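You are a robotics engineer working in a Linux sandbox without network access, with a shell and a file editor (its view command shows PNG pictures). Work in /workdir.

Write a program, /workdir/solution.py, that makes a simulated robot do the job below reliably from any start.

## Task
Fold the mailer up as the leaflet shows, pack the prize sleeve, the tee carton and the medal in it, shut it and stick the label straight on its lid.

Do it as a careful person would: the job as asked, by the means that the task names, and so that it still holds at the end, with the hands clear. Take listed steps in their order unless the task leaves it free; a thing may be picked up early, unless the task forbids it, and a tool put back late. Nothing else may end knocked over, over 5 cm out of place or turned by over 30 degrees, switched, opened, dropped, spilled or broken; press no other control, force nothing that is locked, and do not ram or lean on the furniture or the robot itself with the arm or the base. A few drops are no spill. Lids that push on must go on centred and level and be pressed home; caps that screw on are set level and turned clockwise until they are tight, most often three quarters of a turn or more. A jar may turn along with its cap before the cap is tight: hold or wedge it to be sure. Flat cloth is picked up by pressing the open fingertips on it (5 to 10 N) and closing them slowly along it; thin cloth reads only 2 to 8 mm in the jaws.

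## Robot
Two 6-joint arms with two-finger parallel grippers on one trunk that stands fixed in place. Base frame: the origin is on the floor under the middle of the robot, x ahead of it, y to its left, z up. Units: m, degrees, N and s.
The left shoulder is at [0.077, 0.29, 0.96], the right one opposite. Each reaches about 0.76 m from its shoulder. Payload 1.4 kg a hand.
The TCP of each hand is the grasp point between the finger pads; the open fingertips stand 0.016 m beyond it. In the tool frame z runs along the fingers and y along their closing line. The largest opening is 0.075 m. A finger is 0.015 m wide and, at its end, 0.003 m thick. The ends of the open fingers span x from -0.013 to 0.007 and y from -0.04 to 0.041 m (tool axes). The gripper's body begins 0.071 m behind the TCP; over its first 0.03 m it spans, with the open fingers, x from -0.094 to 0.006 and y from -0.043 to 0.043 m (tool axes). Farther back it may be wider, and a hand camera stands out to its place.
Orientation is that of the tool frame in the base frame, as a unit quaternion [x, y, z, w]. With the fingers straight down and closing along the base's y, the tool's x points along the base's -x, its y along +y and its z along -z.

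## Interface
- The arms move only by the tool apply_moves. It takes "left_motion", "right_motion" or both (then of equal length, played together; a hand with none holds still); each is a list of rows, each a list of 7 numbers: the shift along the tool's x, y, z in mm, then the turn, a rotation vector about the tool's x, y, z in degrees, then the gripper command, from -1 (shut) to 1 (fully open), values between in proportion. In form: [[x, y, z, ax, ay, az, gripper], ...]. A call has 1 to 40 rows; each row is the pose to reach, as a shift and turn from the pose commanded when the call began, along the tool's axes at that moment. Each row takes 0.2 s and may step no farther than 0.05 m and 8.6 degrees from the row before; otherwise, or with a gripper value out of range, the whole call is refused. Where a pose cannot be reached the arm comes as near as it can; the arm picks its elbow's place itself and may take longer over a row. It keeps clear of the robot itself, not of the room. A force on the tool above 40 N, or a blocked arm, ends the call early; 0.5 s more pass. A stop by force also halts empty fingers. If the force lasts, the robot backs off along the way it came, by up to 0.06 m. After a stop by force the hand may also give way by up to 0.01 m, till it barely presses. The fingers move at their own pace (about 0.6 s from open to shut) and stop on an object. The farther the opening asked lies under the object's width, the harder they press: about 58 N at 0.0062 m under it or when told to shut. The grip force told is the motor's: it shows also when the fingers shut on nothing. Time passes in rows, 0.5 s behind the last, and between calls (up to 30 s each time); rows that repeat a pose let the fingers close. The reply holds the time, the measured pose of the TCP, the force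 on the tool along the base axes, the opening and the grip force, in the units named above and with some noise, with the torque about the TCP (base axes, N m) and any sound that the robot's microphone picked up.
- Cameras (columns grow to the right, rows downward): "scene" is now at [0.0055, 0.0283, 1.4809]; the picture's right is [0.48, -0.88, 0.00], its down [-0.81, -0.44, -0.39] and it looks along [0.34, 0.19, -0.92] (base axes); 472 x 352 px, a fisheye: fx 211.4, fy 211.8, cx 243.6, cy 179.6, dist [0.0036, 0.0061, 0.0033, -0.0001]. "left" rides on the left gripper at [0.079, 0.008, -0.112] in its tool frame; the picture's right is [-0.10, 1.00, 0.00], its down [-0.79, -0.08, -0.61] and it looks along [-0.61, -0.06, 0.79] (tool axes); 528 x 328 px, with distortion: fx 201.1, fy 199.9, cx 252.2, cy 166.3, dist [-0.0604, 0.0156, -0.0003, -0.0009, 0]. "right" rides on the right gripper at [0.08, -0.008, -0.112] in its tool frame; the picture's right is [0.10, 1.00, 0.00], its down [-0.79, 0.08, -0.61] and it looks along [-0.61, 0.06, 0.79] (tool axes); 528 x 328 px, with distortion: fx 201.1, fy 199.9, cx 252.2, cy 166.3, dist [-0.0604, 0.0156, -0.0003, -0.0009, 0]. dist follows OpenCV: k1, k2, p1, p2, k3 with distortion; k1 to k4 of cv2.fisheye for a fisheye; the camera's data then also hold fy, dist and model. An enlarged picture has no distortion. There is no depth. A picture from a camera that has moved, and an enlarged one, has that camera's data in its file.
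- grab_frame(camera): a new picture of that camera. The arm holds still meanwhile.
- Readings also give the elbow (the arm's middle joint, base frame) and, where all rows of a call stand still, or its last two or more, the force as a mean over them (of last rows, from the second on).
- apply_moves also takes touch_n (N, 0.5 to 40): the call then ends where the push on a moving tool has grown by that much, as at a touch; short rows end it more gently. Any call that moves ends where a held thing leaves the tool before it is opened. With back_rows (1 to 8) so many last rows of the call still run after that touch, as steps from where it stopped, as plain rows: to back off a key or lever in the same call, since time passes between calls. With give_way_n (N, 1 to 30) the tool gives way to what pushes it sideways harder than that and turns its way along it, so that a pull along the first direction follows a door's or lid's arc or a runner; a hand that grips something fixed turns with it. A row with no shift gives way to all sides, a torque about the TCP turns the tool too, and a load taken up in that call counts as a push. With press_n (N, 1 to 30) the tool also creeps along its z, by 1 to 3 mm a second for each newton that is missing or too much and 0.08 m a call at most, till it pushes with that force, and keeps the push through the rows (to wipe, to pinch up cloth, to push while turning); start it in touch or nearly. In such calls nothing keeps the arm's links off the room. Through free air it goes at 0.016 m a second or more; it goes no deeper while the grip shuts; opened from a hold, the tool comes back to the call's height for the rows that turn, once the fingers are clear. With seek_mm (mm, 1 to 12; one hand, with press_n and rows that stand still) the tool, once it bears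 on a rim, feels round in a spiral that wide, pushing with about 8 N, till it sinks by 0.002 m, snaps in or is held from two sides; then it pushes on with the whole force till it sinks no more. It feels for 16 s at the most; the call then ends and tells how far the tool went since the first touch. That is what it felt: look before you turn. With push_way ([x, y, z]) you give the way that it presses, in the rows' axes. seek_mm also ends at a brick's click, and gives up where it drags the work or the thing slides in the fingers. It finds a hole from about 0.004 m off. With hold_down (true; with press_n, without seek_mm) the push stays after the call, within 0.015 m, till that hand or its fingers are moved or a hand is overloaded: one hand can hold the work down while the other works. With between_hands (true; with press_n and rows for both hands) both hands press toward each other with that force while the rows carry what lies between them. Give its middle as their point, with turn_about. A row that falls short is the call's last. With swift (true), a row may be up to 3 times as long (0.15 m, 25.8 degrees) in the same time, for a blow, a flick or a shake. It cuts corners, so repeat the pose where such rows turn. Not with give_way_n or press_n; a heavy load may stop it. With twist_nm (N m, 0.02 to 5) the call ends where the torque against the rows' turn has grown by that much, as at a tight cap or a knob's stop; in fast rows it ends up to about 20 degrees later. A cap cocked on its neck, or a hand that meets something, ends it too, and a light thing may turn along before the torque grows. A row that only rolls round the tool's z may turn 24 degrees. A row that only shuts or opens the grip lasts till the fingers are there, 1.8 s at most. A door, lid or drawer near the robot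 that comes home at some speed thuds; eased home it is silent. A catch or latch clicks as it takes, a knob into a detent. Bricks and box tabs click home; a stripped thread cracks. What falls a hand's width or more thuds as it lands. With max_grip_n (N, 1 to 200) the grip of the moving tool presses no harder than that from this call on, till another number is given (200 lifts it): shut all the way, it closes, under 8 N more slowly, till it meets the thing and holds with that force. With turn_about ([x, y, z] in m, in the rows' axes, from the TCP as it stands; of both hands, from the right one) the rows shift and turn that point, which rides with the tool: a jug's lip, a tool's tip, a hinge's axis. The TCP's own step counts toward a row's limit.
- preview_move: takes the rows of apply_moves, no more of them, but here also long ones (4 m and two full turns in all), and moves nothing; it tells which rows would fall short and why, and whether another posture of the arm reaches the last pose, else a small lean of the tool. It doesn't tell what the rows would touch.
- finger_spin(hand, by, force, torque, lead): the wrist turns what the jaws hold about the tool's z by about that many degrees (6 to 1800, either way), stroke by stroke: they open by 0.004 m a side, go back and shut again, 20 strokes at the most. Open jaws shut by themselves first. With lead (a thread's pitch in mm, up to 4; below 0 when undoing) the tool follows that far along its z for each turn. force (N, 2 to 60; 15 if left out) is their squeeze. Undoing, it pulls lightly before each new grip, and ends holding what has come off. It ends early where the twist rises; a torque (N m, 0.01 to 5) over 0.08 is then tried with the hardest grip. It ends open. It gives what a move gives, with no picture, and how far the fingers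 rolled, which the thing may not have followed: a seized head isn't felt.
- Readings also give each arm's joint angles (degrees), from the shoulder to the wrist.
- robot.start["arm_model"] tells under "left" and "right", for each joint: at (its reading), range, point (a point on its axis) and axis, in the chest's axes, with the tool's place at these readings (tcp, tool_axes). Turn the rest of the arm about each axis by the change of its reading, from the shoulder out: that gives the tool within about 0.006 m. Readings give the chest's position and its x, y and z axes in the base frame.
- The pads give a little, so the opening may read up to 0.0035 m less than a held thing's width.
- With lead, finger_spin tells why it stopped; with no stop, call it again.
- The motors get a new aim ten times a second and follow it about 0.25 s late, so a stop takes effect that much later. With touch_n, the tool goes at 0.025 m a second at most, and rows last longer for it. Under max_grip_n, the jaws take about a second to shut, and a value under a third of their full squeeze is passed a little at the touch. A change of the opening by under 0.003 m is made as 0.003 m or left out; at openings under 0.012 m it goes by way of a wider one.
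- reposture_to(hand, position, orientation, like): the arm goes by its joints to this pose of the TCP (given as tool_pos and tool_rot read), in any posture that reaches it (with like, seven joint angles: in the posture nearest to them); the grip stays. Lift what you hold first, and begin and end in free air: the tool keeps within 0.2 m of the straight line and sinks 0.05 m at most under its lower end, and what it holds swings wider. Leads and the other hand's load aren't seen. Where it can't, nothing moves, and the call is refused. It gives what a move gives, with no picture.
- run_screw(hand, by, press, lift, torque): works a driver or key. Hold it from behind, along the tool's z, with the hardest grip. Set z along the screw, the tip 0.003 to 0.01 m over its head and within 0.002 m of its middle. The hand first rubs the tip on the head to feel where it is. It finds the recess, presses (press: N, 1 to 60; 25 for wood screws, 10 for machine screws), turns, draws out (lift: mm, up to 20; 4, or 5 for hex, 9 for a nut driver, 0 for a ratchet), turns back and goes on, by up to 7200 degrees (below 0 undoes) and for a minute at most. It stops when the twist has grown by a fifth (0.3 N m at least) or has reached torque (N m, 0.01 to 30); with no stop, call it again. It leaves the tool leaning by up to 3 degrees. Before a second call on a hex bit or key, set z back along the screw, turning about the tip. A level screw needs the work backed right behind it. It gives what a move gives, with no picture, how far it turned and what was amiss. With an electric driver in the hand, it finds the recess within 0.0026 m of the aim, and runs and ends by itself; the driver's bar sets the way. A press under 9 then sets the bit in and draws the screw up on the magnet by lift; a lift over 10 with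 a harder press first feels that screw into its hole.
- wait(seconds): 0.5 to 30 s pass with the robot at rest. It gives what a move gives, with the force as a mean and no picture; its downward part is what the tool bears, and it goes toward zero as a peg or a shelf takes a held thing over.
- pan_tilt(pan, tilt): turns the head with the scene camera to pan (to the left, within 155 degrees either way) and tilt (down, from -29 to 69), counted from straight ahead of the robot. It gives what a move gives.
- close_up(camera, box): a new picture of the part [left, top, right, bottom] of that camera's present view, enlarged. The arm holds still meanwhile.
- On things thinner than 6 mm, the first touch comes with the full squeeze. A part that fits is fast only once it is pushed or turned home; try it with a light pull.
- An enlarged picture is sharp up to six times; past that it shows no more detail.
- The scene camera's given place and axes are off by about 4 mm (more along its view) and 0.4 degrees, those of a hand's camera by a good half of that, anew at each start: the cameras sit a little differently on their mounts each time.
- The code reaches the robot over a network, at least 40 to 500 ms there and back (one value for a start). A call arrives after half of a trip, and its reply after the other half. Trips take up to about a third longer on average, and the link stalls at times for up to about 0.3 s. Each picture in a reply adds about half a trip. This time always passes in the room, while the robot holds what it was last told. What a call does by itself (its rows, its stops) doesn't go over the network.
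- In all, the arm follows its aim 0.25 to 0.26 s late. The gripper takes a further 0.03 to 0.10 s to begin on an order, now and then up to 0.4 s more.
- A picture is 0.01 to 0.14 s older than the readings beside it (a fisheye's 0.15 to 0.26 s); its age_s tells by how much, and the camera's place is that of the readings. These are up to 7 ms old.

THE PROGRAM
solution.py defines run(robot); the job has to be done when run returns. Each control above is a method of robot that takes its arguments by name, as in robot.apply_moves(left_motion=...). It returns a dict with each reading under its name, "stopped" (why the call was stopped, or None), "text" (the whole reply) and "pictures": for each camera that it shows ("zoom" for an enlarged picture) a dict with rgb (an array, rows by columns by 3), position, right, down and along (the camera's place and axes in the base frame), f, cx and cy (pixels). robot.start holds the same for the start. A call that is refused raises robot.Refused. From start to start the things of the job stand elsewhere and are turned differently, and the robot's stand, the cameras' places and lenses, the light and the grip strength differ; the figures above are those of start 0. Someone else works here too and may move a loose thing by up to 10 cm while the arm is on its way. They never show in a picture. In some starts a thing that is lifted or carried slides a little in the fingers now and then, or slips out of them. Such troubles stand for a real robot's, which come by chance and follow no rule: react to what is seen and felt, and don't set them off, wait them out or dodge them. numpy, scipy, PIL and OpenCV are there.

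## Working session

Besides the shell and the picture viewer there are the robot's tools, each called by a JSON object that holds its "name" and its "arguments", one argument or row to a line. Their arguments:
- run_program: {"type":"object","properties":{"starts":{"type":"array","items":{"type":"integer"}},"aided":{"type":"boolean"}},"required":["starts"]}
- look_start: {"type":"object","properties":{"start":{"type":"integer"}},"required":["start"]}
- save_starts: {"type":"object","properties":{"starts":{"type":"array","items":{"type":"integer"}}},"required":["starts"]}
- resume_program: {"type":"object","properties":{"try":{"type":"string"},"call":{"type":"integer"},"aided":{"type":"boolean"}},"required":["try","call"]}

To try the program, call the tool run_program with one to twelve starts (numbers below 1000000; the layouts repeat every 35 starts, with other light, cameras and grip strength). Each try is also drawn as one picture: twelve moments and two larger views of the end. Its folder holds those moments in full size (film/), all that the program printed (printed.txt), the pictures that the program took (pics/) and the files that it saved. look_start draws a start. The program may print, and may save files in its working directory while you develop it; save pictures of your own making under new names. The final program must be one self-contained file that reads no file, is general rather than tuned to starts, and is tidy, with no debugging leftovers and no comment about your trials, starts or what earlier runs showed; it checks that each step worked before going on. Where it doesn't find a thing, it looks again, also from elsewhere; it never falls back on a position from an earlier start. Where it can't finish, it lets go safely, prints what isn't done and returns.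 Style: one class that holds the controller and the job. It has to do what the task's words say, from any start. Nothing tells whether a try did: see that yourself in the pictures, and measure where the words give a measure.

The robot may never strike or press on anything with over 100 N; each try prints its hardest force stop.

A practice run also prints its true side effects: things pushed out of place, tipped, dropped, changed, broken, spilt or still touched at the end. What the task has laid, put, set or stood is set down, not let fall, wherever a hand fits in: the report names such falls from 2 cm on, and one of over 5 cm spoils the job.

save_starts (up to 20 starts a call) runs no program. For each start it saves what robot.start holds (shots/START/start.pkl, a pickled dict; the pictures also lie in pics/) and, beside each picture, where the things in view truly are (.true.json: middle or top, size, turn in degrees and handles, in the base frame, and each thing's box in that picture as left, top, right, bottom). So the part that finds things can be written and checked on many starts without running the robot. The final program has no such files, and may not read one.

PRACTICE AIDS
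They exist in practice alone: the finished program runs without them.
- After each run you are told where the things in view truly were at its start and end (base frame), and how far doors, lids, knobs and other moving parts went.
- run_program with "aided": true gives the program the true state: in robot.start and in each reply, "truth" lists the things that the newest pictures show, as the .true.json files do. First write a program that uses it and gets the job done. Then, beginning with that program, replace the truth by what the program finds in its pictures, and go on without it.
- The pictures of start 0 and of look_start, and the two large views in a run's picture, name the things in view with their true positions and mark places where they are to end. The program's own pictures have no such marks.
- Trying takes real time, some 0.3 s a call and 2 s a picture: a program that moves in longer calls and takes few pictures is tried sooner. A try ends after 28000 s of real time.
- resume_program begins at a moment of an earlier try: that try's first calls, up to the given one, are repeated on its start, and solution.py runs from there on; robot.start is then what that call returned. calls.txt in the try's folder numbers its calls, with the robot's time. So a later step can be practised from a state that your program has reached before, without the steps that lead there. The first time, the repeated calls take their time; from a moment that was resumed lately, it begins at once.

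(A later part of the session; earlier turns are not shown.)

{"name": "run_program", "arguments": {
  "starts": [393,394,395,396,397,398,399,400,401,402,403,404]
}}

```text
start 393: the program ran to its end; ended at 1213 s after 537 calls; force stops 0; side effects: none; picture: runs/148_start393/film.png
truly, at the start (base frame, m): mailer middle [0.374, 0.0, 0.741], turned -124.0 degrees; prize sleeve middle [0.415, 0.291, 0.761], turned -46.0 degrees; mailer inside top [0.377, -0.002, 0.743], turned -124.0 degrees; tee carton middle [0.313, 0.265, 0.749], turned 76.0 degrees; medal middle [0.357, -0.258, 0.749], turned 25.0 degrees; label middle [0.538, -0.246, 0.804], turned -61.0 degrees; mailer left front ear middle [0.367, 0.126, 0.741], turned to -0.0 degrees (shut 90.0, open 0.0); mailer front wall middle [0.31, 0.043, 0.741], turned to 0.0 degrees (shut 90.0, open 0.0); mailer left outer wall middle [0.437, 0.093, 0.741], turned to -0.0 degrees (shut 90.0, open 0.0); mailer left wall top middle [0.454, 0.119, 0.741], turned to -0.0 degrees (shut 90.0, open 0.0); mailer left inner wall middle [0.472, 0.145, 0.741], turned to -0.0 degrees (shut 90.0, open 0.0); mailer right front ear middle [0.255, -0.042, 0.741], turned to -0.0 degrees (shut 90.0, open 0.0); mailer left back ear middle [0.494, 0.041, 0.741], turned to 0.0 degrees (shut 90.0, open 0.0); mailer back wall middle [0.439, -0.043, 0.741], turned to -0.0 degrees (shut 90.0, open 0.0); mailer right outer wall middle [0.312, -0.093, 0.741], turned to -0.0 degrees (shut 90.0, open 0.0); mailer right wall top middle [0.294, -0.12, 0.741], turned to -0.0 degrees (shut 90.0, open 0.0)
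truly, at the end (base frame, m): mailer middle [0.409, 0.016, 0.741], turned -88.0 degrees; prize sleeve middle [0.41, 0.051, 0.764], turned 2.0 degrees; tee carton middle [0.417, -0.009, 0.752], turned 2.0 degrees; label middle [0.414, -0.003, 0.798], turned -87.0 degrees; mailer left wall top middle [0.406, 0.096, 0.798], turned to 94.7 degrees (shut 90.0, open 0.0); mailer left front ear middle [0.378, 0.095, 0.769], turned to 89.4 degrees (shut 90.0, open 0.0); mailer left outer wall middle [0.406, 0.099, 0.77], turned to 89.5 degrees (shut 90.0, open 0.0); mailer left inner wall middle [0.406, 0.092, 0.77], turned to 84.5 degrees (shut 90.0, open 0.0); mailer left lid wing middle [0.408, 0.088, 0.776], turned to 88.9 degrees (shut 90.0, open 0.0)
truly, parts that move: mailer left front ear turns from 90 (shut) to 0 (open) degrees: -0 at the start, -23.8 to 146.5 on the way, 89.4 at the end; mailer front wall turns from 90 (shut) to 0 (open) degrees: 0 at the start, 0 to 146.7 on the way, 89.1 at the end; mailer left outer wall turns from 90 (shut) to 0 (open) degrees: -0 at the start, -2.1 to 90.4 on the way, 89.5 at the end; mailer left wall top turns from 90 (shut) to 0 (open) degrees: -0 at the start, -0.3 to 99.9 on the way, 94.7 at the end; mailer left inner wall turns from 90 (shut) to 0 (open) degrees: -0 at the start, -0 to 110.7 on the way, 84.5 at the end; mailer right front ear turns from 90 (shut) to 0 (open) degrees: -0 at the start, -23.8 to 144.2 on the way, 89.4 at the end; mailer left back ear turns from 90 (shut) to 0 (open) degrees: 0 at the start, -1.5 to 136.1 on the way, 89.4 at the end; mailer back wall turns from 90 (shut) to 0 (open) degrees: -0 at the start, -0 to 137.3 on the way, 91.3 at the end
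The mailer is folded, packed, shut and labelled.

start 394: the program ran to its end; ended at 1359 s after 542 calls; force stops 1, the hardest at 40 N; side effects: none; picture: runs/148_start394/film.png
truly, at the start (base frame, m): mailer middle [0.399, 0.164, 0.741], turned -106.0 degrees; prize sleeve middle [0.569, 0.39, 0.761], turned 134.0 degrees; mailer inside top [0.403, 0.163, 0.743], turned -106.0 degrees; tee carton middle [0.405, 0.443, 0.749], turned -138.0 degrees; medal middle [0.482, -0.194, 0.749], turned -67.0 degrees; label middle [0.582, -0.175, 0.804], turned -71.0 degrees; mailer left inner wall middle [0.447, 0.332, 0.741], turned to -0.0 degrees (shut 90.0, open 0.0); mailer left front ear middle [0.354, 0.282, 0.741], turned to -0.0 degrees (shut 90.0, open 0.0); mailer left wall top middle [0.439, 0.303, 0.741], turned to -0.0 degrees (shut 90.0, open 0.0); label block middle [0.609, -0.166, 0.772], turned -71.0 degrees; mailer left outer wall middle [0.43, 0.272, 0.741], turned to -0.0 degrees (shut 90.0, open 0.0)
truly, at the end (base frame, m): mailer middle [0.41, -0.008, 0.741], turned -91.0 degrees; prize sleeve middle [0.413, 0.027, 0.764], turned 178.0 degrees; tee carton middle [0.416, -0.034, 0.752], turned 179.0 degrees; label middle [0.411, -0.021, 0.798], turned -91.0 degrees; mailer right wall top middle [0.408, -0.088, 0.798], turned to 94.7 degrees (shut 90.0, open 0.0); mailer right front ear middle [0.38, -0.087, 0.769], turned to 89.4 degrees (shut 90.0, open 0.0)
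truly, parts that move: mailer left inner wall turns from 90 (shut) to 0 (open) degrees: -0 at the start, -0 to 108.9 on the way, 84.5 at the end; mailer left front ear turns from 90 (shut) to 0 (open) degrees: -0 at the start, -25.8 to 143.8 on the way, 89.4 at the end; mailer left wall top turns from 90 (shut) to 0 (open) degrees: -0 at the start, -0.6 to 101.7 on the way, 94.7 at the end; mailer left outer wall turns from 90 (shut) to 0 (open) degrees: -0 at the start, -3.7 to 90.4 on the way, 89.5 at the end; mailer front wall turns from 90 (shut) to 0 (open) degrees: 0 at the start, 0 to 147.4 on the way, 89.1 at the end; mailer left back ear turns from 90 (shut) to 0 (open) degrees: 0 at the start, -1.2 to 138 on the way, 89.4 at the end; mailer right front ear turns from 90 (shut) to 0 (open) degrees: -0 at the start, -25.8 to 143.9 on the way, 89.4 at the end; mailer right outer wall turns from 90 (shut) to 0 (open) degrees: -0 at the start, -1 to 90.4 on the way, 89.5 at the end
The mailer is folded, packed, shut and labelled.

start 395: the program ran to its end; ended at 1514 s after 603 calls; force stops 0; side effects: none; picture: runs/148_start395/film.png
truly, at the start (base frame, m): mailer middle [0.491, 0.071, 0.741], turned 135.0 degrees; prize sleeve middle [0.613, 0.367, 0.761], turned -116.0 degrees; mailer inside top [0.488, 0.068, 0.743], turned 135.0 degrees; tee carton middle [0.44, 0.299, 0.749], turned -179.0 degrees; medal middle [0.506, -0.362, 0.749], turned -42.0 degrees; label middle [0.61, -0.3, 0.804], turned -64.0 degrees; mailer tuck flap middle [0.332, -0.089, 0.741], turned to -0.0 degrees (shut 90.0, open 0.0); mailer left lid wing middle [0.448, -0.103, 0.741], turned to 0.0 degrees (shut 90.0, open 0.0); mailer lid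 middle [0.383, -0.038, 0.741], turned to -0.0 degrees (shut 90.0, open 0.0); mailer right back ear middle [0.365, 0.088, 0.741], turned to 0.0 degrees (shut 90.0, open 0.0); mailer right inner wall middle [0.367, 0.194, 0.741], turned to -0.0 degrees (shut 90.0, open 0.0); mailer right wall top middle [0.389, 0.173, 0.741], turned to -0.0 degrees (shut 90.0, open 0.0); mailer right lid wing middle [0.317, 0.027, 0.741], turned to 0.0 degrees (shut 90.0, open 0.0); mailer right outer wall middle [0.411, 0.15, 0.741], turned to -0.0 degrees (shut 90.0, open 0.0); mailer left back ear middle [0.509, -0.054, 0.741], turned to 0.0 degrees (shut 90.0, open 0.0); mailer back wall middle [0.436, 0.016, 0.741], turned to -0.0 degrees (shut 90.0, open 0.0)
truly, at the end (base frame, m): mailer middle [0.434, -0.005, 0.741], turned -86.0 degrees; prize sleeve middle [0.434, 0.033, 0.764], turned -176.0 degrees; tee carton middle [0.442, -0.031, 0.752], turned -176.0 degrees; label middle [0.438, -0.027, 0.798], turned -86.0 degrees
truly, parts that move: mailer tuck flap turns from 90 (shut) to 0 (open) degrees: -0 at the start, -10.9 to 136.9 on the way, 88.1 at the end; mailer left lid wing turns from 90 (shut) to 0 (open) degrees: 0 at the start, -13 to 144.9 on the way, 88.9 at the end; mailer lid turns from 90 (shut) to 0 (open) degrees: -0 at the start, -6.8 to 91.5 on the way, 91.4 at the end; mailer right back ear turns from 90 (shut) to 0 (open) degrees: 0 at the start, -1.3 to 137.2 on the way, 89.4 at the end; mailer right inner wall turns from 90 (shut) to 0 (open) degrees: -0 at the start, -0.1 to 110.3 on the way, 85.3 at the end; mailer right wall top turns from 90 (shut) to 0 (open) degrees: -0 at the start, -0.2 to 103.5 on the way, 94 at the end; mailer right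 lid wing turns from 90 (shut) to 0 (open) degrees: 0 at the start, -0.9 to 144.8 on the way, 88.9 at the end; mailer right outer wall turns from 90 (shut) to 0 (open) degrees: -0 at the start, -0.2 to 90.4 on the way, 89.5 at the end
The mailer is folded, packed, shut and labelled.

start 396: the program ran to its end; ended at 1189 s after 521 calls; force stops 0; side effects: none; picture: runs/148_start396/film.png
truly, at the start (base frame, m): mailer middle [0.439, -0.027, 0.741], turned 75.0 degrees; prize sleeve middle [0.528, 0.302, 0.761], turned -23.0 degrees; mailer inside top [0.435, -0.026, 0.743], turned 75.0 degrees; tee carton middle [0.381, 0.377, 0.749], turned -15.0 degrees; medal middle [0.488, -0.34, 0.749], turned 23.0 degrees; label middle [0.503, -0.225, 0.804], turned -88.0 degrees; mailer right lid wing middle [0.315, 0.102, 0.741], turned to 0.0 degrees (shut 90.0, open 0.0); mailer left back ear middle [0.339, -0.105, 0.741], turned to 0.0 degrees (shut 90.0, open 0.0); mailer left lid wing middle [0.266, -0.076, 0.741], turned to 0.0 degrees (shut 90.0, open 0.0); mailer right back ear middle [0.392, 0.09, 0.741], turned to 0.0 degrees (shut 90.0, open 0.0); mailer left outer wall middle [0.409, -0.135, 0.741], turned to -0.0 degrees (shut 90.0, open 0.0); mailer left wall top middle [0.401, -0.166, 0.741], turned to -0.0 degrees (shut 90.0, open 0.0); mailer lid middle [0.29, 0.013, 0.741], turned to -0.0 degrees (shut 90.0, open 0.0); mailer left inner wall middle [0.393, -0.196, 0.741], turned to -0.0 degrees (shut 90.0, open 0.0); mailer back wall middle [0.364, -0.007, 0.741], turned to -0.0 degrees (shut 90.0, open 0.0); mailer tuck flap middle [0.221, 0.032, 0.741], turned to -0.0 degrees (shut 90.0, open 0.0)
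truly, at the end (base frame, m): mailer middle [0.407, 0.022, 0.741], turned -86.0 degrees; prize sleeve middle [0.407, 0.057, 0.764], turned 4.0 degrees; tee carton middle [0.41, -0.004, 0.752], turned 4.0 degrees; label middle [0.409, 0.005, 0.798], turned -86.0 degrees; mailer left wall top middle [0.401, 0.102, 0.798], turned to 94.7 degrees (shut 90.0, open 0.0); mailer left front ear middle [0.373, 0.1, 0.769], turned to 89.4 degrees (shut 90.0, open 0.0); mailer left outer wall middle [0.401, 0.105, 0.77], turned to 89.5 degrees (shut 90.0, open 0.0); label block middle [0.531, -0.224, 0.772], turned -88.0 degrees; mailer left inner wall middle [0.402, 0.098, 0.77], turned to 84.5 degrees (shut 90.0, open 0.0); mailer left lid wing middle [0.403, 0.094, 0.776], turned to 88.9 degrees (shut 90.0, open 0.0)
truly, parts that move: mailer right lid wing turns from 90 (shut) to 0 (open) degrees: 0 at the start, -1.5 to 144.2 on the way, 88.9 at the end; mailer left back ear turns from 90 (shut) to 0 (open) degrees: 0 at the start, -1.1 to 138.2 on the way, 89.4 at the end; mailer left lid wing turns from 90 (shut) to 0 (open) degrees: 0 at the start, -12.5 to 145.5 on the way, 88.9 at the end; mailer right back ear turns from 90 (shut) to 0 (open) degrees: 0 at the start, -1.3 to 137.4 on the way, 89.4 at the end; mailer left outer wall turns from 90 (shut) to 0 (open) degrees: -0 at the start, -4.5 to 90.4 on the way, 89.5 at the end; mailer left wall top turns from 90 (shut) to 0 (open) degrees: -0 at the start, -0.1 to 100.5 on the way, 94.7 at the end; mailer lid turns from 90 (shut) to 0 (open) degrees: -0 at the start, -12.5 to 91.5 on the way, 91.4 at the end; mailer left inner wall turns from 90 (shut) to 0 (open) degrees: -0 at the start, -0 to 107.6 on the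 way, 84.5 at the end
The mailer is folded, packed, shut and labelled.

start 397: the program ran to its end; ended at 1266 s after 524 calls; force stops 0; side effects: none; picture: runs/148_start397/film.png
truly, at the start (base frame, m): mailer middle [0.384, 0.056, 0.741], turned -91.0 degrees; prize sleeve middle [0.609, 0.286, 0.761], turned -170.0 degrees; mailer inside top [0.388, 0.056, 0.743], turned -91.0 degrees; tee carton middle [0.455, 0.383, 0.749], turned 111.0 degrees; medal middle [0.355, -0.209, 0.749], turned -172.0 degrees; label middle [0.602, -0.17, 0.804], turned -97.0 degrees; mailer left inner wall middle [0.386, 0.231, 0.741], turned to -0.0 degrees (shut 90.0, open 0.0); mailer left front ear middle [0.309, 0.158, 0.741], turned to -0.0 degrees (shut 90.0, open 0.0); mailer left wall top middle [0.386, 0.2, 0.741], turned to -0.0 degrees (shut 90.0, open 0.0); mailer left outer wall middle [0.385, 0.168, 0.741], turned to -0.0 degrees (shut 90.0, open 0.0); mailer left back ear middle [0.461, 0.156, 0.741], turned to 0.0 degrees (shut 90.0, open 0.0); mailer right front ear middle [0.307, -0.044, 0.741], turned to -0.0 degrees (shut 90.0, open 0.0); mailer front wall middle [0.307, 0.057, 0.741], turned to 0.0 degrees (shut 90.0, open 0.0); mailer right outer wall middle [0.383, -0.056, 0.741], turned to -0.0 degrees (shut 90.0, open 0.0); mailer right wall top middle [0.383, -0.088, 0.741], turned to -0.0 degrees (shut 90.0, open 0.0); mailer right inner wall middle [0.382, -0.119, 0.741], turned to -0.0 degrees (shut 90.0, open 0.0)
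truly, at the end (base frame, m): mailer middle [0.406, 0.021, 0.741], turned -87.0 degrees; prize sleeve middle [0.406, 0.056, 0.764], turned -177.0 degrees; tee carton middle [0.411, -0.004, 0.752], turned -177.0 degrees; label middle [0.407, 0.004, 0.798], turned -86.0 degrees; mailer left wall top middle [0.401, 0.102, 0.798], turned to 94.7 degrees (shut 90.0, open 0.0); mailer left front ear middle [0.373, 0.1, 0.769], turned to 89.4 degrees (shut 90.0, open 0.0); mailer left outer wall middle [0.401, 0.105, 0.77], turned to 89.5 degrees (shut 90.0, open 0.0); mailer left inner wall middle [0.402, 0.098, 0.77], turned to 84.5 degrees (shut 90.0, open 0.0); mailer left lid wing middle [0.403, 0.094, 0.776], turned to 88.9 degrees (shut 90.0, open 0.0)
truly, parts that move: mailer left inner wall turns from 90 (shut) to 0 (open) degrees: -0 at the start, -0 to 105.2 on the way, 84.5 at the end; mailer left front ear turns from 90 (shut) to 0 (open) degrees: -0 at the start, -26 to 143.9 on the way, 89.4 at the end; mailer left wall top turns from 90 (shut) to 0 (open) degrees: -0 at the start, -0.4 to 98.1 on the way, 94.7 at the end; mailer left outer wall turns from 90 (shut) to 0 (open) degrees: -0 at the start, -1.8 to 90.4 on the way, 89.5 at the end; mailer left back ear turns from 90 (shut) to 0 (open) degrees: 0 at the start, -2.5 to 137.6 on the way, 89.4 at the end; mailer right front ear turns from 90 (shut) to 0 (open) degrees: -0 at the start, -26 to 146.2 on the way, 89.4 at the end; mailer front wall turns from 90 (shut) to 0 (open) degrees: 0 at the start, 0 to 147.4 on the way, 89.1 at the end; mailer right outer wall turns from 90 (shut) to 0 (open) degrees: -0 at the start, -1.2 to 90.4 on the way, 89.5 at the end
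The mailer is folded, packed, shut and labelled.

start 398: the program ran to its end; ended at 1312 s after 515 calls; force stops 0; side effects: none; picture: runs/148_start398/film.png
truly, at the start (base frame, m): mailer middle [0.343, -0.015, 0.741], turned -122.0 degrees; prize sleeve middle [0.474, 0.206, 0.761], turned 9.0 degrees; mailer inside top [0.347, -0.017, 0.743], turned -122.0 degrees; tee carton middle [0.458, 0.299, 0.749], turned -25.0 degrees; medal middle [0.347, -0.386, 0.749], turned 73.0 degrees; label middle [0.566, -0.269, 0.804], turned -65.0 degrees; mailer right outer wall middle [0.283, -0.11, 0.741], turned to -0.0 degrees (shut 90.0, open 0.0); mailer left front ear middle [0.333, 0.111, 0.741], turned to -0.0 degrees (shut 90.0, open 0.0); mailer right back ear middle [0.353, -0.141, 0.741], turned to 0.0 degrees (shut 90.0, open 0.0); mailer right wall top middle [0.266, -0.136, 0.741], turned to -0.0 degrees (shut 90.0, open 0.0); mailer right inner wall middle [0.25, -0.163, 0.741], turned to -0.0 degrees (shut 90.0, open 0.0); mailer right front ear middle [0.225, -0.06, 0.741], turned to -0.0 degrees (shut 90.0, open 0.0); mailer left outer wall middle [0.403, 0.08, 0.741], turned to -0.0 degrees (shut 90.0, open 0.0); mailer left wall top middle [0.42, 0.107, 0.741], turned to -0.0 degrees (shut 90.0, open 0.0); mailer front wall middle [0.278, 0.026, 0.741], turned to 0.0 degrees (shut 90.0, open 0.0); mailer back wall middle [0.409, -0.057, 0.741], turned to -0.0 degrees (shut 90.0, open 0.0)
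truly, at the end (base frame, m): mailer middle [0.402, 0.045, 0.741], turned -81.0 degrees; prize sleeve middle [0.398, 0.08, 0.764], turned 10.0 degrees; mailer inside top [0.405, 0.045, 0.743], turned -81.0 degrees; tee carton middle [0.412, 0.022, 0.752], turned 10.0 degrees; label middle [0.41, 0.027, 0.798], turned -81.0 degrees; mailer left wall top middle [0.388, 0.124, 0.798], turned to 94.7 degrees (shut 90.0, open 0.0); mailer left front ear middle [0.361, 0.119, 0.769], turned to 89.4 degrees (shut 90.0, open 0.0); mailer left outer wall middle [0.388, 0.127, 0.77], turned to 89.5 degrees (shut 90.0, open 0.0); mailer left inner wall middle [0.389, 0.12, 0.77], turned to 84.5 degrees (shut 90.0, open 0.0); mailer left lid wing middle [0.391, 0.116, 0.776], turned to 88.9 degrees (shut 90.0, open 0.0)
truly, parts that move: mailer right outer wall turns from 90 (shut) to 0 (open) degrees: -0 at the start, -0.6 to 90.4 on the way, 89.5 at the end; mailer left front ear turns from 90 (shut) to 0 (open) degrees: -0 at the start, -23.3 to 144 on the way, 89.4 at the end; mailer right back ear turns from 90 (shut) to 0 (open) degrees: 0 at the start, -1.3 to 137.4 on the way, 89.4 at the end; mailer right wall top turns from 90 (shut) to 0 (open) degrees: -0 at the start, -0.2 to 98.3 on the way, 94.7 at the end; mailer right inner wall turns from 90 (shut) to 0 (open) degrees: -0 at the start, -0.1 to 109.7 on the way, 84.5 at the end; mailer right front ear turns from 90 (shut) to 0 (open) degrees: -0 at the start, -23.3 to 144.5 on the way, 89.4 at the end; mailer left outer wall turns from 90 (shut) to 0 (open) degrees: -0 at the start, -2.2 to 90.4 on the way, 89.5 at the end; mailer left wall top turns from 90 (shut) to 0 (open) degrees: -0 at the start, -0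 to 106.5 on the way, 94.7 at the end
The mailer is folded, packed, shut and labelled.

start 399: the program ran to its end; ended at 1233 s after 521 calls; force stops 0; side effects: none; picture: runs/148_start399/film.png
truly, at the start (base frame, m): mailer middle [0.388, -0.002, 0.741], turned -107.0 degrees; prize sleeve middle [0.557, 0.274, 0.761], turned -150.0 degrees; mailer inside top [0.392, -0.003, 0.743], turned -107.0 degrees; tee carton middle [0.427, 0.38, 0.749], turned -124.0 degrees; medal middle [0.475, -0.376, 0.749], turned 171.0 degrees; label middle [0.57, -0.22, 0.804], turned -88.0 degrees; mailer right wall top middle [0.346, -0.14, 0.741], turned to -0.0 degrees (shut 90.0, open 0.0); mailer right outer wall middle [0.355, -0.109, 0.741], turned to -0.0 degrees (shut 90.0, open 0.0); mailer right front ear middle [0.286, -0.077, 0.741], turned to -0.0 degrees (shut 90.0, open 0.0); mailer right inner wall middle [0.337, -0.17, 0.741], turned to -0.0 degrees (shut 90.0, open 0.0); mailer right back ear middle [0.431, -0.121, 0.741], turned to 0.0 degrees (shut 90.0, open 0.0); mailer front wall middle [0.314, 0.02, 0.741], turned to 0.0 degrees (shut 90.0, open 0.0); mailer left front ear middle [0.344, 0.117, 0.741], turned to -0.0 degrees (shut 90.0, open 0.0); mailer back wall middle [0.462, -0.025, 0.741], turned to -0.0 degrees (shut 90.0, open 0.0); mailer left outer wall middle [0.42, 0.105, 0.741], turned to -0.0 degrees (shut 90.0, open 0.0); mailer left wall top middle [0.429, 0.135, 0.741], turned to -0.0 degrees (shut 90.0, open 0.0)
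truly, at the end (base frame, m): mailer middle [0.402, 0.023, 0.741], turned -88.0 degrees; prize sleeve middle [0.403, 0.061, 0.764], turned -179.0 degrees; tee carton middle [0.412, 0.002, 0.752], turned -178.0 degrees; label middle [0.405, 0.006, 0.798], turned -88.0 degrees; mailer left wall top middle [0.4, 0.103, 0.798], turned to 94.7 degrees (shut 90.0, open 0.0); mailer left front ear middle [0.372, 0.103, 0.769], turned to 89.4 degrees (shut 90.0, open 0.0); mailer left outer wall middle [0.4, 0.107, 0.77], turned to 89.5 degrees (shut 90.0, open 0.0); mailer left inner wall middle [0.4, 0.1, 0.77], turned to 84.5 degrees (shut 90.0, open 0.0); mailer left lid wing middle [0.402, 0.096, 0.776], turned to 88.9 degrees (shut 90.0, open 0.0)
truly, parts that move: mailer right wall top turns from 90 (shut) to 0 (open) degrees: -0 at the start, -0.2 to 98.8 on the way, 94.7 at the end; mailer right outer wall turns from 90 (shut) to 0 (open) degrees: -0 at the start, -2.9 to 90.4 on the way, 89.5 at the end; mailer right front ear turns from 90 (shut) to 0 (open) degrees: -0 at the start, -22.6 to 144.5 on the way, 89.4 at the end; mailer right inner wall turns from 90 (shut) to 0 (open) degrees: -0 at the start, -0.2 to 110.5 on the way, 84.5 at the end; mailer right back ear turns from 90 (shut) to 0 (open) degrees: 0 at the start, -1.3 to 137.5 on the way, 89.4 at the end; mailer front wall turns from 90 (shut) to 0 (open) degrees: 0 at the start, 0 to 146.2 on the way, 89.1 at the end; mailer left front ear turns from 90 (shut) to 0 (open) degrees: -0 at the start, -22.6 to 144.2 on the way, 89.4 at the end; mailer back wall turns from 90 (shut) to 0 (open) degrees: -0 at the start, -0.5 to 137.5 on the way, 91.3 at the end
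The mailer is folded, packed, shut and labelled.

start 400: the program ran to its end; ended at 2286 s after 857 calls; force stops 0; side effects: none; picture: runs/148_start400/film.png
truly, at the start (base frame, m): mailer middle [0.388, -0.039, 0.741], turned -105.0 degrees; prize sleeve middle [0.541, 0.204, 0.761], turned 38.0 degrees; mailer inside top [0.392, -0.04, 0.743], turned -105.0 degrees; tee carton middle [0.357, 0.211, 0.749], turned 92.0 degrees; medal middle [0.346, -0.275, 0.749], turned -20.0 degrees; label middle [0.527, -0.262, 0.804], turned -80.0 degrees; mailer right wall top middle [0.35, -0.178, 0.741], turned to -0.0 degrees (shut 90.0, open 0.0); mailer right inner wall middle [0.342, -0.207, 0.741], turned to -0.0 degrees (shut 90.0, open 0.0); mailer right outer wall middle [0.358, -0.147, 0.741], turned to -0.0 degrees (shut 90.0, open 0.0); mailer right back ear middle [0.434, -0.157, 0.741], turned to 0.0 degrees (shut 90.0, open 0.0); mailer right front ear middle [0.288, -0.116, 0.741], turned to -0.0 degrees (shut 90.0, open 0.0); mailer right lid wing middle [0.511, -0.169, 0.741], turned to 0.0 degrees (shut 90.0, open 0.0); mailer back wall middle [0.463, -0.06, 0.741], turned to -0.0 degrees (shut 90.0, open 0.0); mailer front wall middle [0.314, -0.018, 0.741], turned to 0.0 degrees (shut 90.0, open 0.0); label block middle [0.555, -0.257, 0.772], turned -80.0 degrees; mailer lid middle [0.536, -0.08, 0.741], turned to -0.0 degrees (shut 90.0, open 0.0)
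truly, at the end (base frame, m): mailer middle [0.44, 0.021, 0.741], turned -76.0 degrees; prize sleeve middle [0.428, 0.062, 0.764], turned 14.0 degrees; tee carton middle [0.438, -0.004, 0.752], turned -167.0 degrees; medal middle [0.426, 0.004, 0.77], turned 14.0 degrees; label middle [0.527, -0.262, 0.804], turned -80.0 degrees; label block middle [0.555, -0.257, 0.772], turned -80.0 degrees; mailer left wall top middle [0.421, 0.099, 0.798], turned to 92.0 degrees (shut 90.0, open 0.0); mailer left lid wing middle [0.42, 0.091, 0.807], turned to 88.1 degrees (shut 90.0, open 0.0); mailer left front ear middle [0.395, 0.092, 0.768], turned to 89.4 degrees (shut 90.0, open 0.0)
truly, parts that move: mailer right wall top turns from 90 (shut) to 0 (open) degrees: -0 at the start, -0.9 to 98.1 on the way, 94.5 at the end; mailer right inner wall turns from 90 (shut) to 0 (open) degrees: -0 at the start, -0.1 to 110.1 on the way, 84.8 at the end; mailer right outer wall turns from 90 (shut) to 0 (open) degrees: -0 at the start, -0.1 to 90.4 on the way, 89.5 at the end; mailer right back ear turns from 90 (shut) to 0 (open) degrees: 0 at the start, -1.4 to 137.5 on the way, 89.4 at the end; mailer right front ear turns from 90 (shut) to 0 (open) degrees: -0 at the start, -26.9 to 144.8 on the way, 89.4 at the end; mailer right lid wing turns from 90 (shut) to 0 (open) degrees: 0 at the start, 0 to 143.9 on the way, 88.1 at the end; mailer back wall turns from 90 (shut) to 0 (open) degrees: -0 at the start, -0 to 137.4 on the way, 91.2 at the end; mailer front wall turns from 90 (shut) to 0 (open) degrees: 0 at the start, 0 to 147.7 on the way, 90.9 at the end
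Gave up shutting the lid: the lid stands ajar. Not done: shutting the lid, laying the label on, pressing the label down.

start 401: the program ran to its end; ended at 1340 s after 549 calls; force stops 0; side effects: none; picture: runs/148_start401/film.png
truly, at the start (base frame, m): mailer middle [0.371, -0.079, 0.741], turned -77.0 degrees; prize sleeve middle [0.612, 0.157, 0.761], turned -25.0 degrees; mailer inside top [0.375, -0.079, 0.743], turned -77.0 degrees; tee carton middle [0.319, 0.281, 0.749], turned 15.0 degrees; medal middle [0.366, -0.316, 0.749], turned 81.0 degrees; label middle [0.571, -0.289, 0.804], turned -92.0 degrees; mailer left front ear middle [0.274, 0.002, 0.741], turned to -0.0 degrees (shut 90.0, open 0.0); mailer left wall top middle [0.339, 0.061, 0.741], turned to -0.0 degrees (shut 90.0, open 0.0); mailer left outer wall middle [0.346, 0.03, 0.741], turned to -0.0 degrees (shut 90.0, open 0.0); mailer left inner wall middle [0.332, 0.091, 0.741], turned to -0.0 degrees (shut 90.0, open 0.0); mailer front wall middle [0.296, -0.096, 0.741], turned to 0.0 degrees (shut 90.0, open 0.0); mailer right front ear middle [0.319, -0.195, 0.741], turned to -0.0 degrees (shut 90.0, open 0.0); mailer left back ear middle [0.423, 0.036, 0.741], turned to 0.0 degrees (shut 90.0, open 0.0); mailer right wall top middle [0.403, -0.22, 0.741], turned to -0.0 degrees (shut 90.0, open 0.0); mailer right outer wall middle [0.396, -0.189, 0.741], turned to -0.0 degrees (shut 90.0, open 0.0); mailer right inner wall middle [0.41, -0.25, 0.741], turned to -0.0 degrees (shut 90.0, open 0.0)
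truly, at the end (base frame, m): mailer middle [0.414, 0.042, 0.741], turned -78.0 degrees; prize sleeve middle [0.408, 0.079, 0.764], turned 9.0 degrees; tee carton middle [0.424, 0.018, 0.752], turned 11.0 degrees; label middle [0.42, 0.028, 0.798], turned -78.0 degrees; mailer left wall top middle [0.398, 0.121, 0.798], turned to 94.7 degrees (shut 90.0, open 0.0); mailer left front ear middle [0.37, 0.115, 0.769], turned to 89.4 degrees (shut 90.0, open 0.0); mailer left outer wall middle [0.397, 0.124, 0.77], turned to 89.5 degrees (shut 90.0, open 0.0); mailer left inner wall middle [0.399, 0.117, 0.77], turned to 84.5 degrees (shut 90.0, open 0.0); mailer left lid wing middle [0.401, 0.113, 0.776], turned to 88.9 degrees (shut 90.0, open 0.0)
truly, parts that move: mailer left front ear turns from 90 (shut) to 0 (open) degrees: -0 at the start, -24.4 to 145.1 on the way, 89.4 at the end; mailer left wall top turns from 90 (shut) to 0 (open) degrees: -0 at the start, -0 to 98.3 on the way, 94.7 at the end; mailer left outer wall turns from 90 (shut) to 0 (open) degrees: -0 at the start, -1.8 to 90.4 on the way, 89.5 at the end; mailer left inner wall turns from 90 (shut) to 0 (open) degrees: -0 at the start, -0 to 109.7 on the way, 84.5 at the end; mailer front wall turns from 90 (shut) to 0 (open) degrees: 0 at the start, 0 to 146.9 on the way, 89.1 at the end; mailer right front ear turns from 90 (shut) to 0 (open) degrees: -0 at the start, -24.4 to 143.8 on the way, 89.4 at the end; mailer left back ear turns from 90 (shut) to 0 (open) degrees: 0 at the start, -2.2 to 137.7 on the way, 89.4 at the end; mailer right wall top turns from 90 (shut) to 0 (open) degrees: -0 at the start, -0.2 to 98.5 on the way, 94.7 at the end
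The mailer is folded, packed, shut and labelled.

start 402: the program ran to its end; ended at 1270 s after 536 calls; force stops 0; side effects: none; picture: runs/148_start402/film.png
truly, at the start (base frame, m): mailer middle [0.467, 0.063, 0.741], turned 16.0 degrees; prize sleeve middle [0.584, 0.356, 0.761], turned 58.0 degrees; mailer inside top [0.466, 0.067, 0.743], turned 16.0 degrees; tee carton middle [0.414, 0.441, 0.749], turned -123.0 degrees; medal middle [0.408, -0.268, 0.749], turned 116.0 degrees; label middle [0.508, -0.14, 0.804], turned -90.0 degrees; mailer lid middle [0.424, 0.21, 0.741], turned to -0.0 degrees (shut 90.0, open 0.0); mailer left lid wing middle [0.335, 0.184, 0.741], turned to 0.0 degrees (shut 90.0, open 0.0); mailer tuck flap middle [0.404, 0.279, 0.741], turned to -0.0 degrees (shut 90.0, open 0.0); mailer left front ear middle [0.391, -0.039, 0.741], turned to -0.0 degrees (shut 90.0, open 0.0); mailer left inner wall middle [0.299, 0.014, 0.741], turned to -0.0 degrees (shut 90.0, open 0.0); mailer left wall top middle [0.329, 0.022, 0.741], turned to -0.0 degrees (shut 90.0, open 0.0); mailer back wall middle [0.445, 0.137, 0.741], turned to -0.0 degrees (shut 90.0, open 0.0); mailer left outer wall middle [0.36, 0.031, 0.741], turned to -0.0 degrees (shut 90.0, open 0.0); mailer left back ear middle [0.349, 0.107, 0.741], turned to 0.0 degrees (shut 90.0, open 0.0); mailer right lid wing middle [0.513, 0.236, 0.741], turned to 0.0 degrees (shut 90.0, open 0.0)
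truly, at the end (base frame, m): mailer middle [0.399, 0.038, 0.741], turned -81.0 degrees; prize sleeve middle [0.396, 0.07, 0.764], turned 9.0 degrees; tee carton middle [0.41, 0.012, 0.752], turned -171.0 degrees; label middle [0.398, 0.025, 0.798], turned -80.0 degrees; mailer left wall top middle [0.386, 0.117, 0.798], turned to 94.7 degrees (shut 90.0, open 0.0); mailer left front ear middle [0.358, 0.113, 0.769], turned to 89.4 degrees (shut 90.0, open 0.0); mailer left outer wall middle [0.386, 0.121, 0.77], turned to 89.5 degrees (shut 90.0, open 0.0); mailer left inner wall middle [0.387, 0.114, 0.77], turned to 84.5 degrees (shut 90.0, open 0.0); mailer left lid wing middle [0.389, 0.11, 0.776], turned to 88.9 degrees (shut 90.0, open 0.0)
truly, parts that move: mailer lid turns from 90 (shut) to 0 (open) degrees: -0 at the start, -5.5 to 91.5 on the way, 91.5 at the end; mailer left lid wing turns from 90 (shut) to 0 (open) degrees: 0 at the start, -10.6 to 145.9 on the way, 88.9 at the end; mailer tuck flap turns from 90 (shut) to 0 (open) degrees: -0 at the start, -9.7 to 129.9 on the way, 88.1 at the end; mailer left front ear turns from 90 (shut) to 0 (open) degrees: -0 at the start, -24.1 to 145 on the way, 89.4 at the end; mailer left inner wall turns from 90 (shut) to 0 (open) degrees: -0 at the start, -0 to 109.4 on the way, 84.5 at the end; mailer left wall top turns from 90 (shut) to 0 (open) degrees: -0 at the start, -0 to 98.9 on the way, 94.7 at the end; mailer back wall turns from 90 (shut) to 0 (open) degrees: -0 at the start, -0 to 137.2 on the way, 91.3 at the end; mailer left outer wall turns from 90 (shut) to 0 (open) degrees: -0 at the start, -4.5 to 90.4 on the way, 89.5 at the end
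The mailer is folded, packed, shut and labelled.

start 403: the program ran to its end; ended at 1452 s after 551 calls; force stops 0; side effects: none; picture: runs/148_start403/film.png
truly, at the start (base frame, m): mailer middle [0.376, 0.041, 0.741], turned -82.0 degrees; prize sleeve middle [0.422, 0.39, 0.761], turned -83.0 degrees; mailer inside top [0.38, 0.041, 0.743], turned -82.0 degrees; tee carton middle [0.51, 0.299, 0.749], turned -19.0 degrees; medal middle [0.419, -0.297, 0.749], turned 108.0 degrees; label middle [0.538, -0.141, 0.804], turned -121.0 degrees; mailer right front ear middle [0.315, -0.07, 0.741], turned to -0.0 degrees (shut 90.0, open 0.0); mailer right wall top middle [0.396, -0.102, 0.741], turned to -0.0 degrees (shut 90.0, open 0.0); mailer right inner wall middle [0.401, -0.132, 0.741], turned to -0.0 degrees (shut 90.0, open 0.0); mailer right outer wall middle [0.392, -0.07, 0.741], turned to -0.0 degrees (shut 90.0, open 0.0); mailer left inner wall middle [0.352, 0.214, 0.741], turned to -0.0 degrees (shut 90.0, open 0.0); mailer left wall top middle [0.356, 0.183, 0.741], turned to -0.0 degrees (shut 90.0, open 0.0); mailer front wall middle [0.3, 0.03, 0.741], turned to 0.0 degrees (shut 90.0, open 0.0); mailer left outer wall middle [0.361, 0.152, 0.741], turned to -0.0 degrees (shut 90.0, open 0.0); mailer left front ear middle [0.287, 0.13, 0.741], turned to -0.0 degrees (shut 90.0, open 0.0); mailer right back ear middle [0.466, -0.049, 0.741], turned to 0.0 degrees (shut 90.0, open 0.0)
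truly, at the end (base frame, m): mailer middle [0.407, 0.005, 0.741], turned -93.0 degrees; prize sleeve middle [0.411, 0.041, 0.764], turned 177.0 degrees; tee carton middle [0.412, -0.02, 0.752], turned -2.0 degrees; label middle [0.407, -0.014, 0.798], turned -93.0 degrees; mailer right wall top middle [0.403, -0.075, 0.798], turned to 94.7 degrees (shut 90.0, open 0.0); mailer left wall top middle [0.412, 0.085, 0.798], turned to 94.7 degrees (shut 90.0, open 0.0); mailer left front ear middle [0.384, 0.086, 0.769], turned to 89.4 degrees (shut 90.0, open 0.0)
truly, parts that move: mailer right front ear turns from 90 (shut) to 0 (open) degrees: -0 at the start, -21.6 to 146 on the way, 89.4 at the end; mailer right wall top turns from 90 (shut) to 0 (open) degrees: -0 at the start, -0.2 to 98.7 on the way, 94.7 at the end; mailer right inner wall turns from 90 (shut) to 0 (open) degrees: -0 at the start, -0.1 to 110.2 on the way, 84.5 at the end; mailer right outer wall turns from 90 (shut) to 0 (open) degrees: -0 at the start, -1 to 90.4 on the way, 89.5 at the end; mailer left inner wall turns from 90 (shut) to 0 (open) degrees: -0 at the start, -0 to 110.6 on the way, 84.5 at the end; mailer left wall top turns from 90 (shut) to 0 (open) degrees: -0 at the start, -0.4 to 100.3 on the way, 94.7 at the end; mailer front wall turns from 90 (shut) to 0 (open) degrees: 0 at the start, 0 to 145.9 on the way, 89.1 at the end; mailer left outer wall turns from 90 (shut) to 0 (open) degrees: -0 at the start, -5 to 90.4 on the way, 89.5 at the end
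The mailer is folded, packed, shut and labelled.

start 404: the program ran to its end; ended at 1289 s after 557 calls; force stops 0; side effects: none; picture: runs/148_start404/film.png
truly, at the start (base frame, m): mailer middle [0.334, 0.191, 0.741], turned -114.0 degrees; prize sleeve middle [0.481, 0.346, 0.761], turned 77.0 degrees; mailer inside top [0.337, 0.189, 0.743], turned -114.0 degrees; tee carton middle [0.587, 0.305, 0.749], turned 104.0 degrees; medal middle [0.32, -0.226, 0.749], turned -148.0 degrees; label middle [0.598, -0.077, 0.804], turned -112.0 degrees; mailer right inner wall middle [0.263, 0.031, 0.741], turned to -0.0 degrees (shut 90.0, open 0.0); mailer right wall top middle [0.275, 0.059, 0.741], turned to -0.0 degrees (shut 90.0, open 0.0); mailer right outer wall middle [0.288, 0.088, 0.741], turned to -0.0 degrees (shut 90.0, open 0.0); mailer right back ear middle [0.362, 0.067, 0.741], turned to 0.0 degrees (shut 90.0, open 0.0); mailer right front ear middle [0.223, 0.129, 0.741], turned to -0.0 degrees (shut 90.0, open 0.0); mailer right lid wing middle [0.436, 0.044, 0.741], turned to 0.0 degrees (shut 90.0, open 0.0); mailer back wall middle [0.405, 0.159, 0.741], turned to -0.0 degrees (shut 90.0, open 0.0); mailer front wall middle [0.263, 0.222, 0.741], turned to 0.0 degrees (shut 90.0, open 0.0); mailer lid middle [0.474, 0.128, 0.741], turned to -0.0 degrees (shut 90.0, open 0.0); mailer tuck flap middle [0.54, 0.099, 0.741], turned to -0.0 degrees (shut 90.0, open 0.0)
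truly, at the end (base frame, m): mailer middle [0.411, 0.031, 0.741], turned -91.0 degrees; prize sleeve middle [0.414, 0.066, 0.764], turned -2.0 degrees; mailer inside top [0.415, 0.031, 0.743], turned -91.0 degrees; tee carton middle [0.404, 0.006, 0.752], turned 179.0 degrees; medal middle [0.413, 0.007, 0.77], turned -90.0 degrees; label middle [0.598, -0.077, 0.804], turned -112.0 degrees; mailer left wall top middle [0.412, 0.111, 0.798], turned to 94.8 degrees (shut 90.0, open 0.0); mailer left front ear middle [0.384, 0.111, 0.769], turned to 89.4 degrees (shut 90.0, open 0.0); mailer left lid wing middle [0.409, 0.103, 0.798], turned to 88.3 degrees (shut 90.0, open 0.0); mailer left outer wall middle [0.412, 0.114, 0.77], turned to 89.5 degrees (shut 90.0, open 0.0); mailer left inner wall middle [0.412, 0.107, 0.77], turned to 84.5 degrees (shut 90.0, open 0.0)
truly, parts that move: mailer right inner wall turns from 90 (shut) to 0 (open) degrees: -0 at the start, -0.1 to 110.3 on the way, 84.5 at the end; mailer right wall top turns from 90 (shut) to 0 (open) degrees: -0 at the start, -0 to 103.6 on the way, 94.7 at the end; mailer right outer wall turns from 90 (shut) to 0 (open) degrees: -0 at the start, -0.8 to 90.4 on the way, 89.5 at the end; mailer right back ear turns from 90 (shut) to 0 (open) degrees: 0 at the start, -1.3 to 137.4 on the way, 89.4 at the end; mailer right front ear turns from 90 (shut) to 0 (open) degrees: -0 at the start, -26.5 to 144.8 on the way, 89.4 at the end; mailer right lid wing turns from 90 (shut) to 0 (open) degrees: 0 at the start, -0.1 to 144.8 on the way, 88.3 at the end; mailer back wall turns from 90 (shut) to 0 (open) degrees: -0 at the start, -0 to 136.8 on the way, 90.6 at the end; mailer front wall turns from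 90 (shut) to 0 (open) degrees: 0 at the start, 0 to 147.6 on the way, 89.5 at the end
Gave up shutting the lid: the lid stands ajar. Not done: shutting the lid, laying the label on, pressing the label down.
```

```bash
cd /workdir && ls src && wc -l src/* && cat dev/mk && cat dev/lg && cat dev/upics.py && ls runs/148_start400 && ls runs/148_start400/pics | wc -l
```

```text
a_base.py
b_vision.py
c_poses.py
d_control.py
e_calib.py
f_look.py
g_plan.py
h_hands.py
i_steps.py
x10.py
x11.py
x12.py
x13.py
x14.py
x2.py
x3.py
x4.py
x5.py
x6.py
x7.py
x8.py
x9.py
z_dev.py
   300 src/a_base.py
   176 src/b_vision.py
   230 src/c_poses.py
   244 src/d_control.py
    55 src/e_calib.py
   117 src/f_look.py
   103 src/g_plan.py
   192 src/h_hands.py
   429 src/i_steps.py
    39 src/x10.py
     6 src/x11.py
    24 src/x12.py
    16 src/x13.py
     6 src/x14.py
    22 src/x2.py
    17 src/x3.py
     3 src/x4.py
    17 src/x5.py
     7 src/x6.py
    20 src/x7.py
    25 src/x8.py
    13 src/x9.py
    96 src/z_dev.py
  2157 total
#!/usr/bin/env python3
# usage: mk [stop=N] [tries=N] [from=RUN_START:CALL[:STOP[:tag]],...] [x=file]
import sys,glob,os,pickle,zlib,base64
a=dict(x.split('=') for x in sys.argv[1:])
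s=''.join(open(f).read() for f in sorted(glob.glob('/workdir/src/[a-w]_*.py')))+open('/workdir/src/z_dev.py').read()
if 'x' in a: s+=open('/workdir/src/'+a['x']).read()
s+=f"def run(robot):\n    j = Dev(robot)\n    j.STOP, j.TRIES = {a.get('stop',99)}, {a.get('tries',99)}\n"
un=lambda f:pickle.loads(zlib.decompress(base64.b64decode(open(f).read())))
for item in a['from'].split(',') if 'from' in a else []:
    r,c,stop,tag=(item.split(':')+['',''])[:4]; c=int(c); d='/workdir/runs/'+(r if os.path.isdir('/workdir/runs/'+r) else r.replace('_','_start'))
    f=[f for f in sorted(glob.glob(d+'/ck_*.b64')) if int(f[-8:-4])<=c][-1]; st=un(f)
    if int(f[-8:-4])!=c: st.update(pickle.load(open(f'{d}/p_{c:04d}.pkl','rb'))['state'])
    t=[float(l.split()[1]) for l in open(d+'/calls.txt') if l.split()[0]==str(c)][0]
    s+=f"    if abs(robot.start['time_s'] - {t}) < 0.6:\n        j.restore({base64.b64encode(zlib.compress(pickle.dumps(st)))!r}); j.STOP = {stop or 'j.STOP'}; Dev.TAG = {tag!r}\n"
if 'from' in a: s+="    assert j.n or robot.start['time_s'] < 1, robot.start['time_s']\n"
s+="    j.run()\n"
open('/workdir/solution.py','w').write(s); compile(s,'s','exec')
#!/bin/bash
# lg RUN from [to]
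awk -v a=$2 -v b=${3:-9999} '{n=substr($1,2)+0} n>=a&&n<=b' /workdir/runs/$1/log.txt | sed -E 's/>check_grip//; s/fold_//; s/ tilt 0//; s/stage>clear_way>//; s/hand out of reach, approached as far as the arm can: row [0-9]+ //; s/\[([0-9]+) [0-9]+s\]/\1/; s/ +/ /g; s/ \/ None.*//' | cut -c1-${W:-210}
import sys,cv2,numpy as np,glob
r=sys.argv[1].replace('_','_start'); ims=[]
for n in sys.argv[2:]:
    f=glob.glob(f'/workdir/runs/{r}/pics/{int(n):03d}_*.png')[0]
    im=cv2.resize(cv2.imread(f),(400,280),interpolation=cv2.INTER_AREA); cv2.putText(im,n,(4,16),0,0.6,(0,255,255),2); ims.append(im)
while len(ims)%4: ims.append(ims[0]*0)
cv2.imwrite('/tmp/a.png',np.vstack([np.hstack(ims[i:i+4]) for i in range(0,len(ims),4)]))
calls.txt
film
film.png
pics
printed.txt
solution.py
510
```

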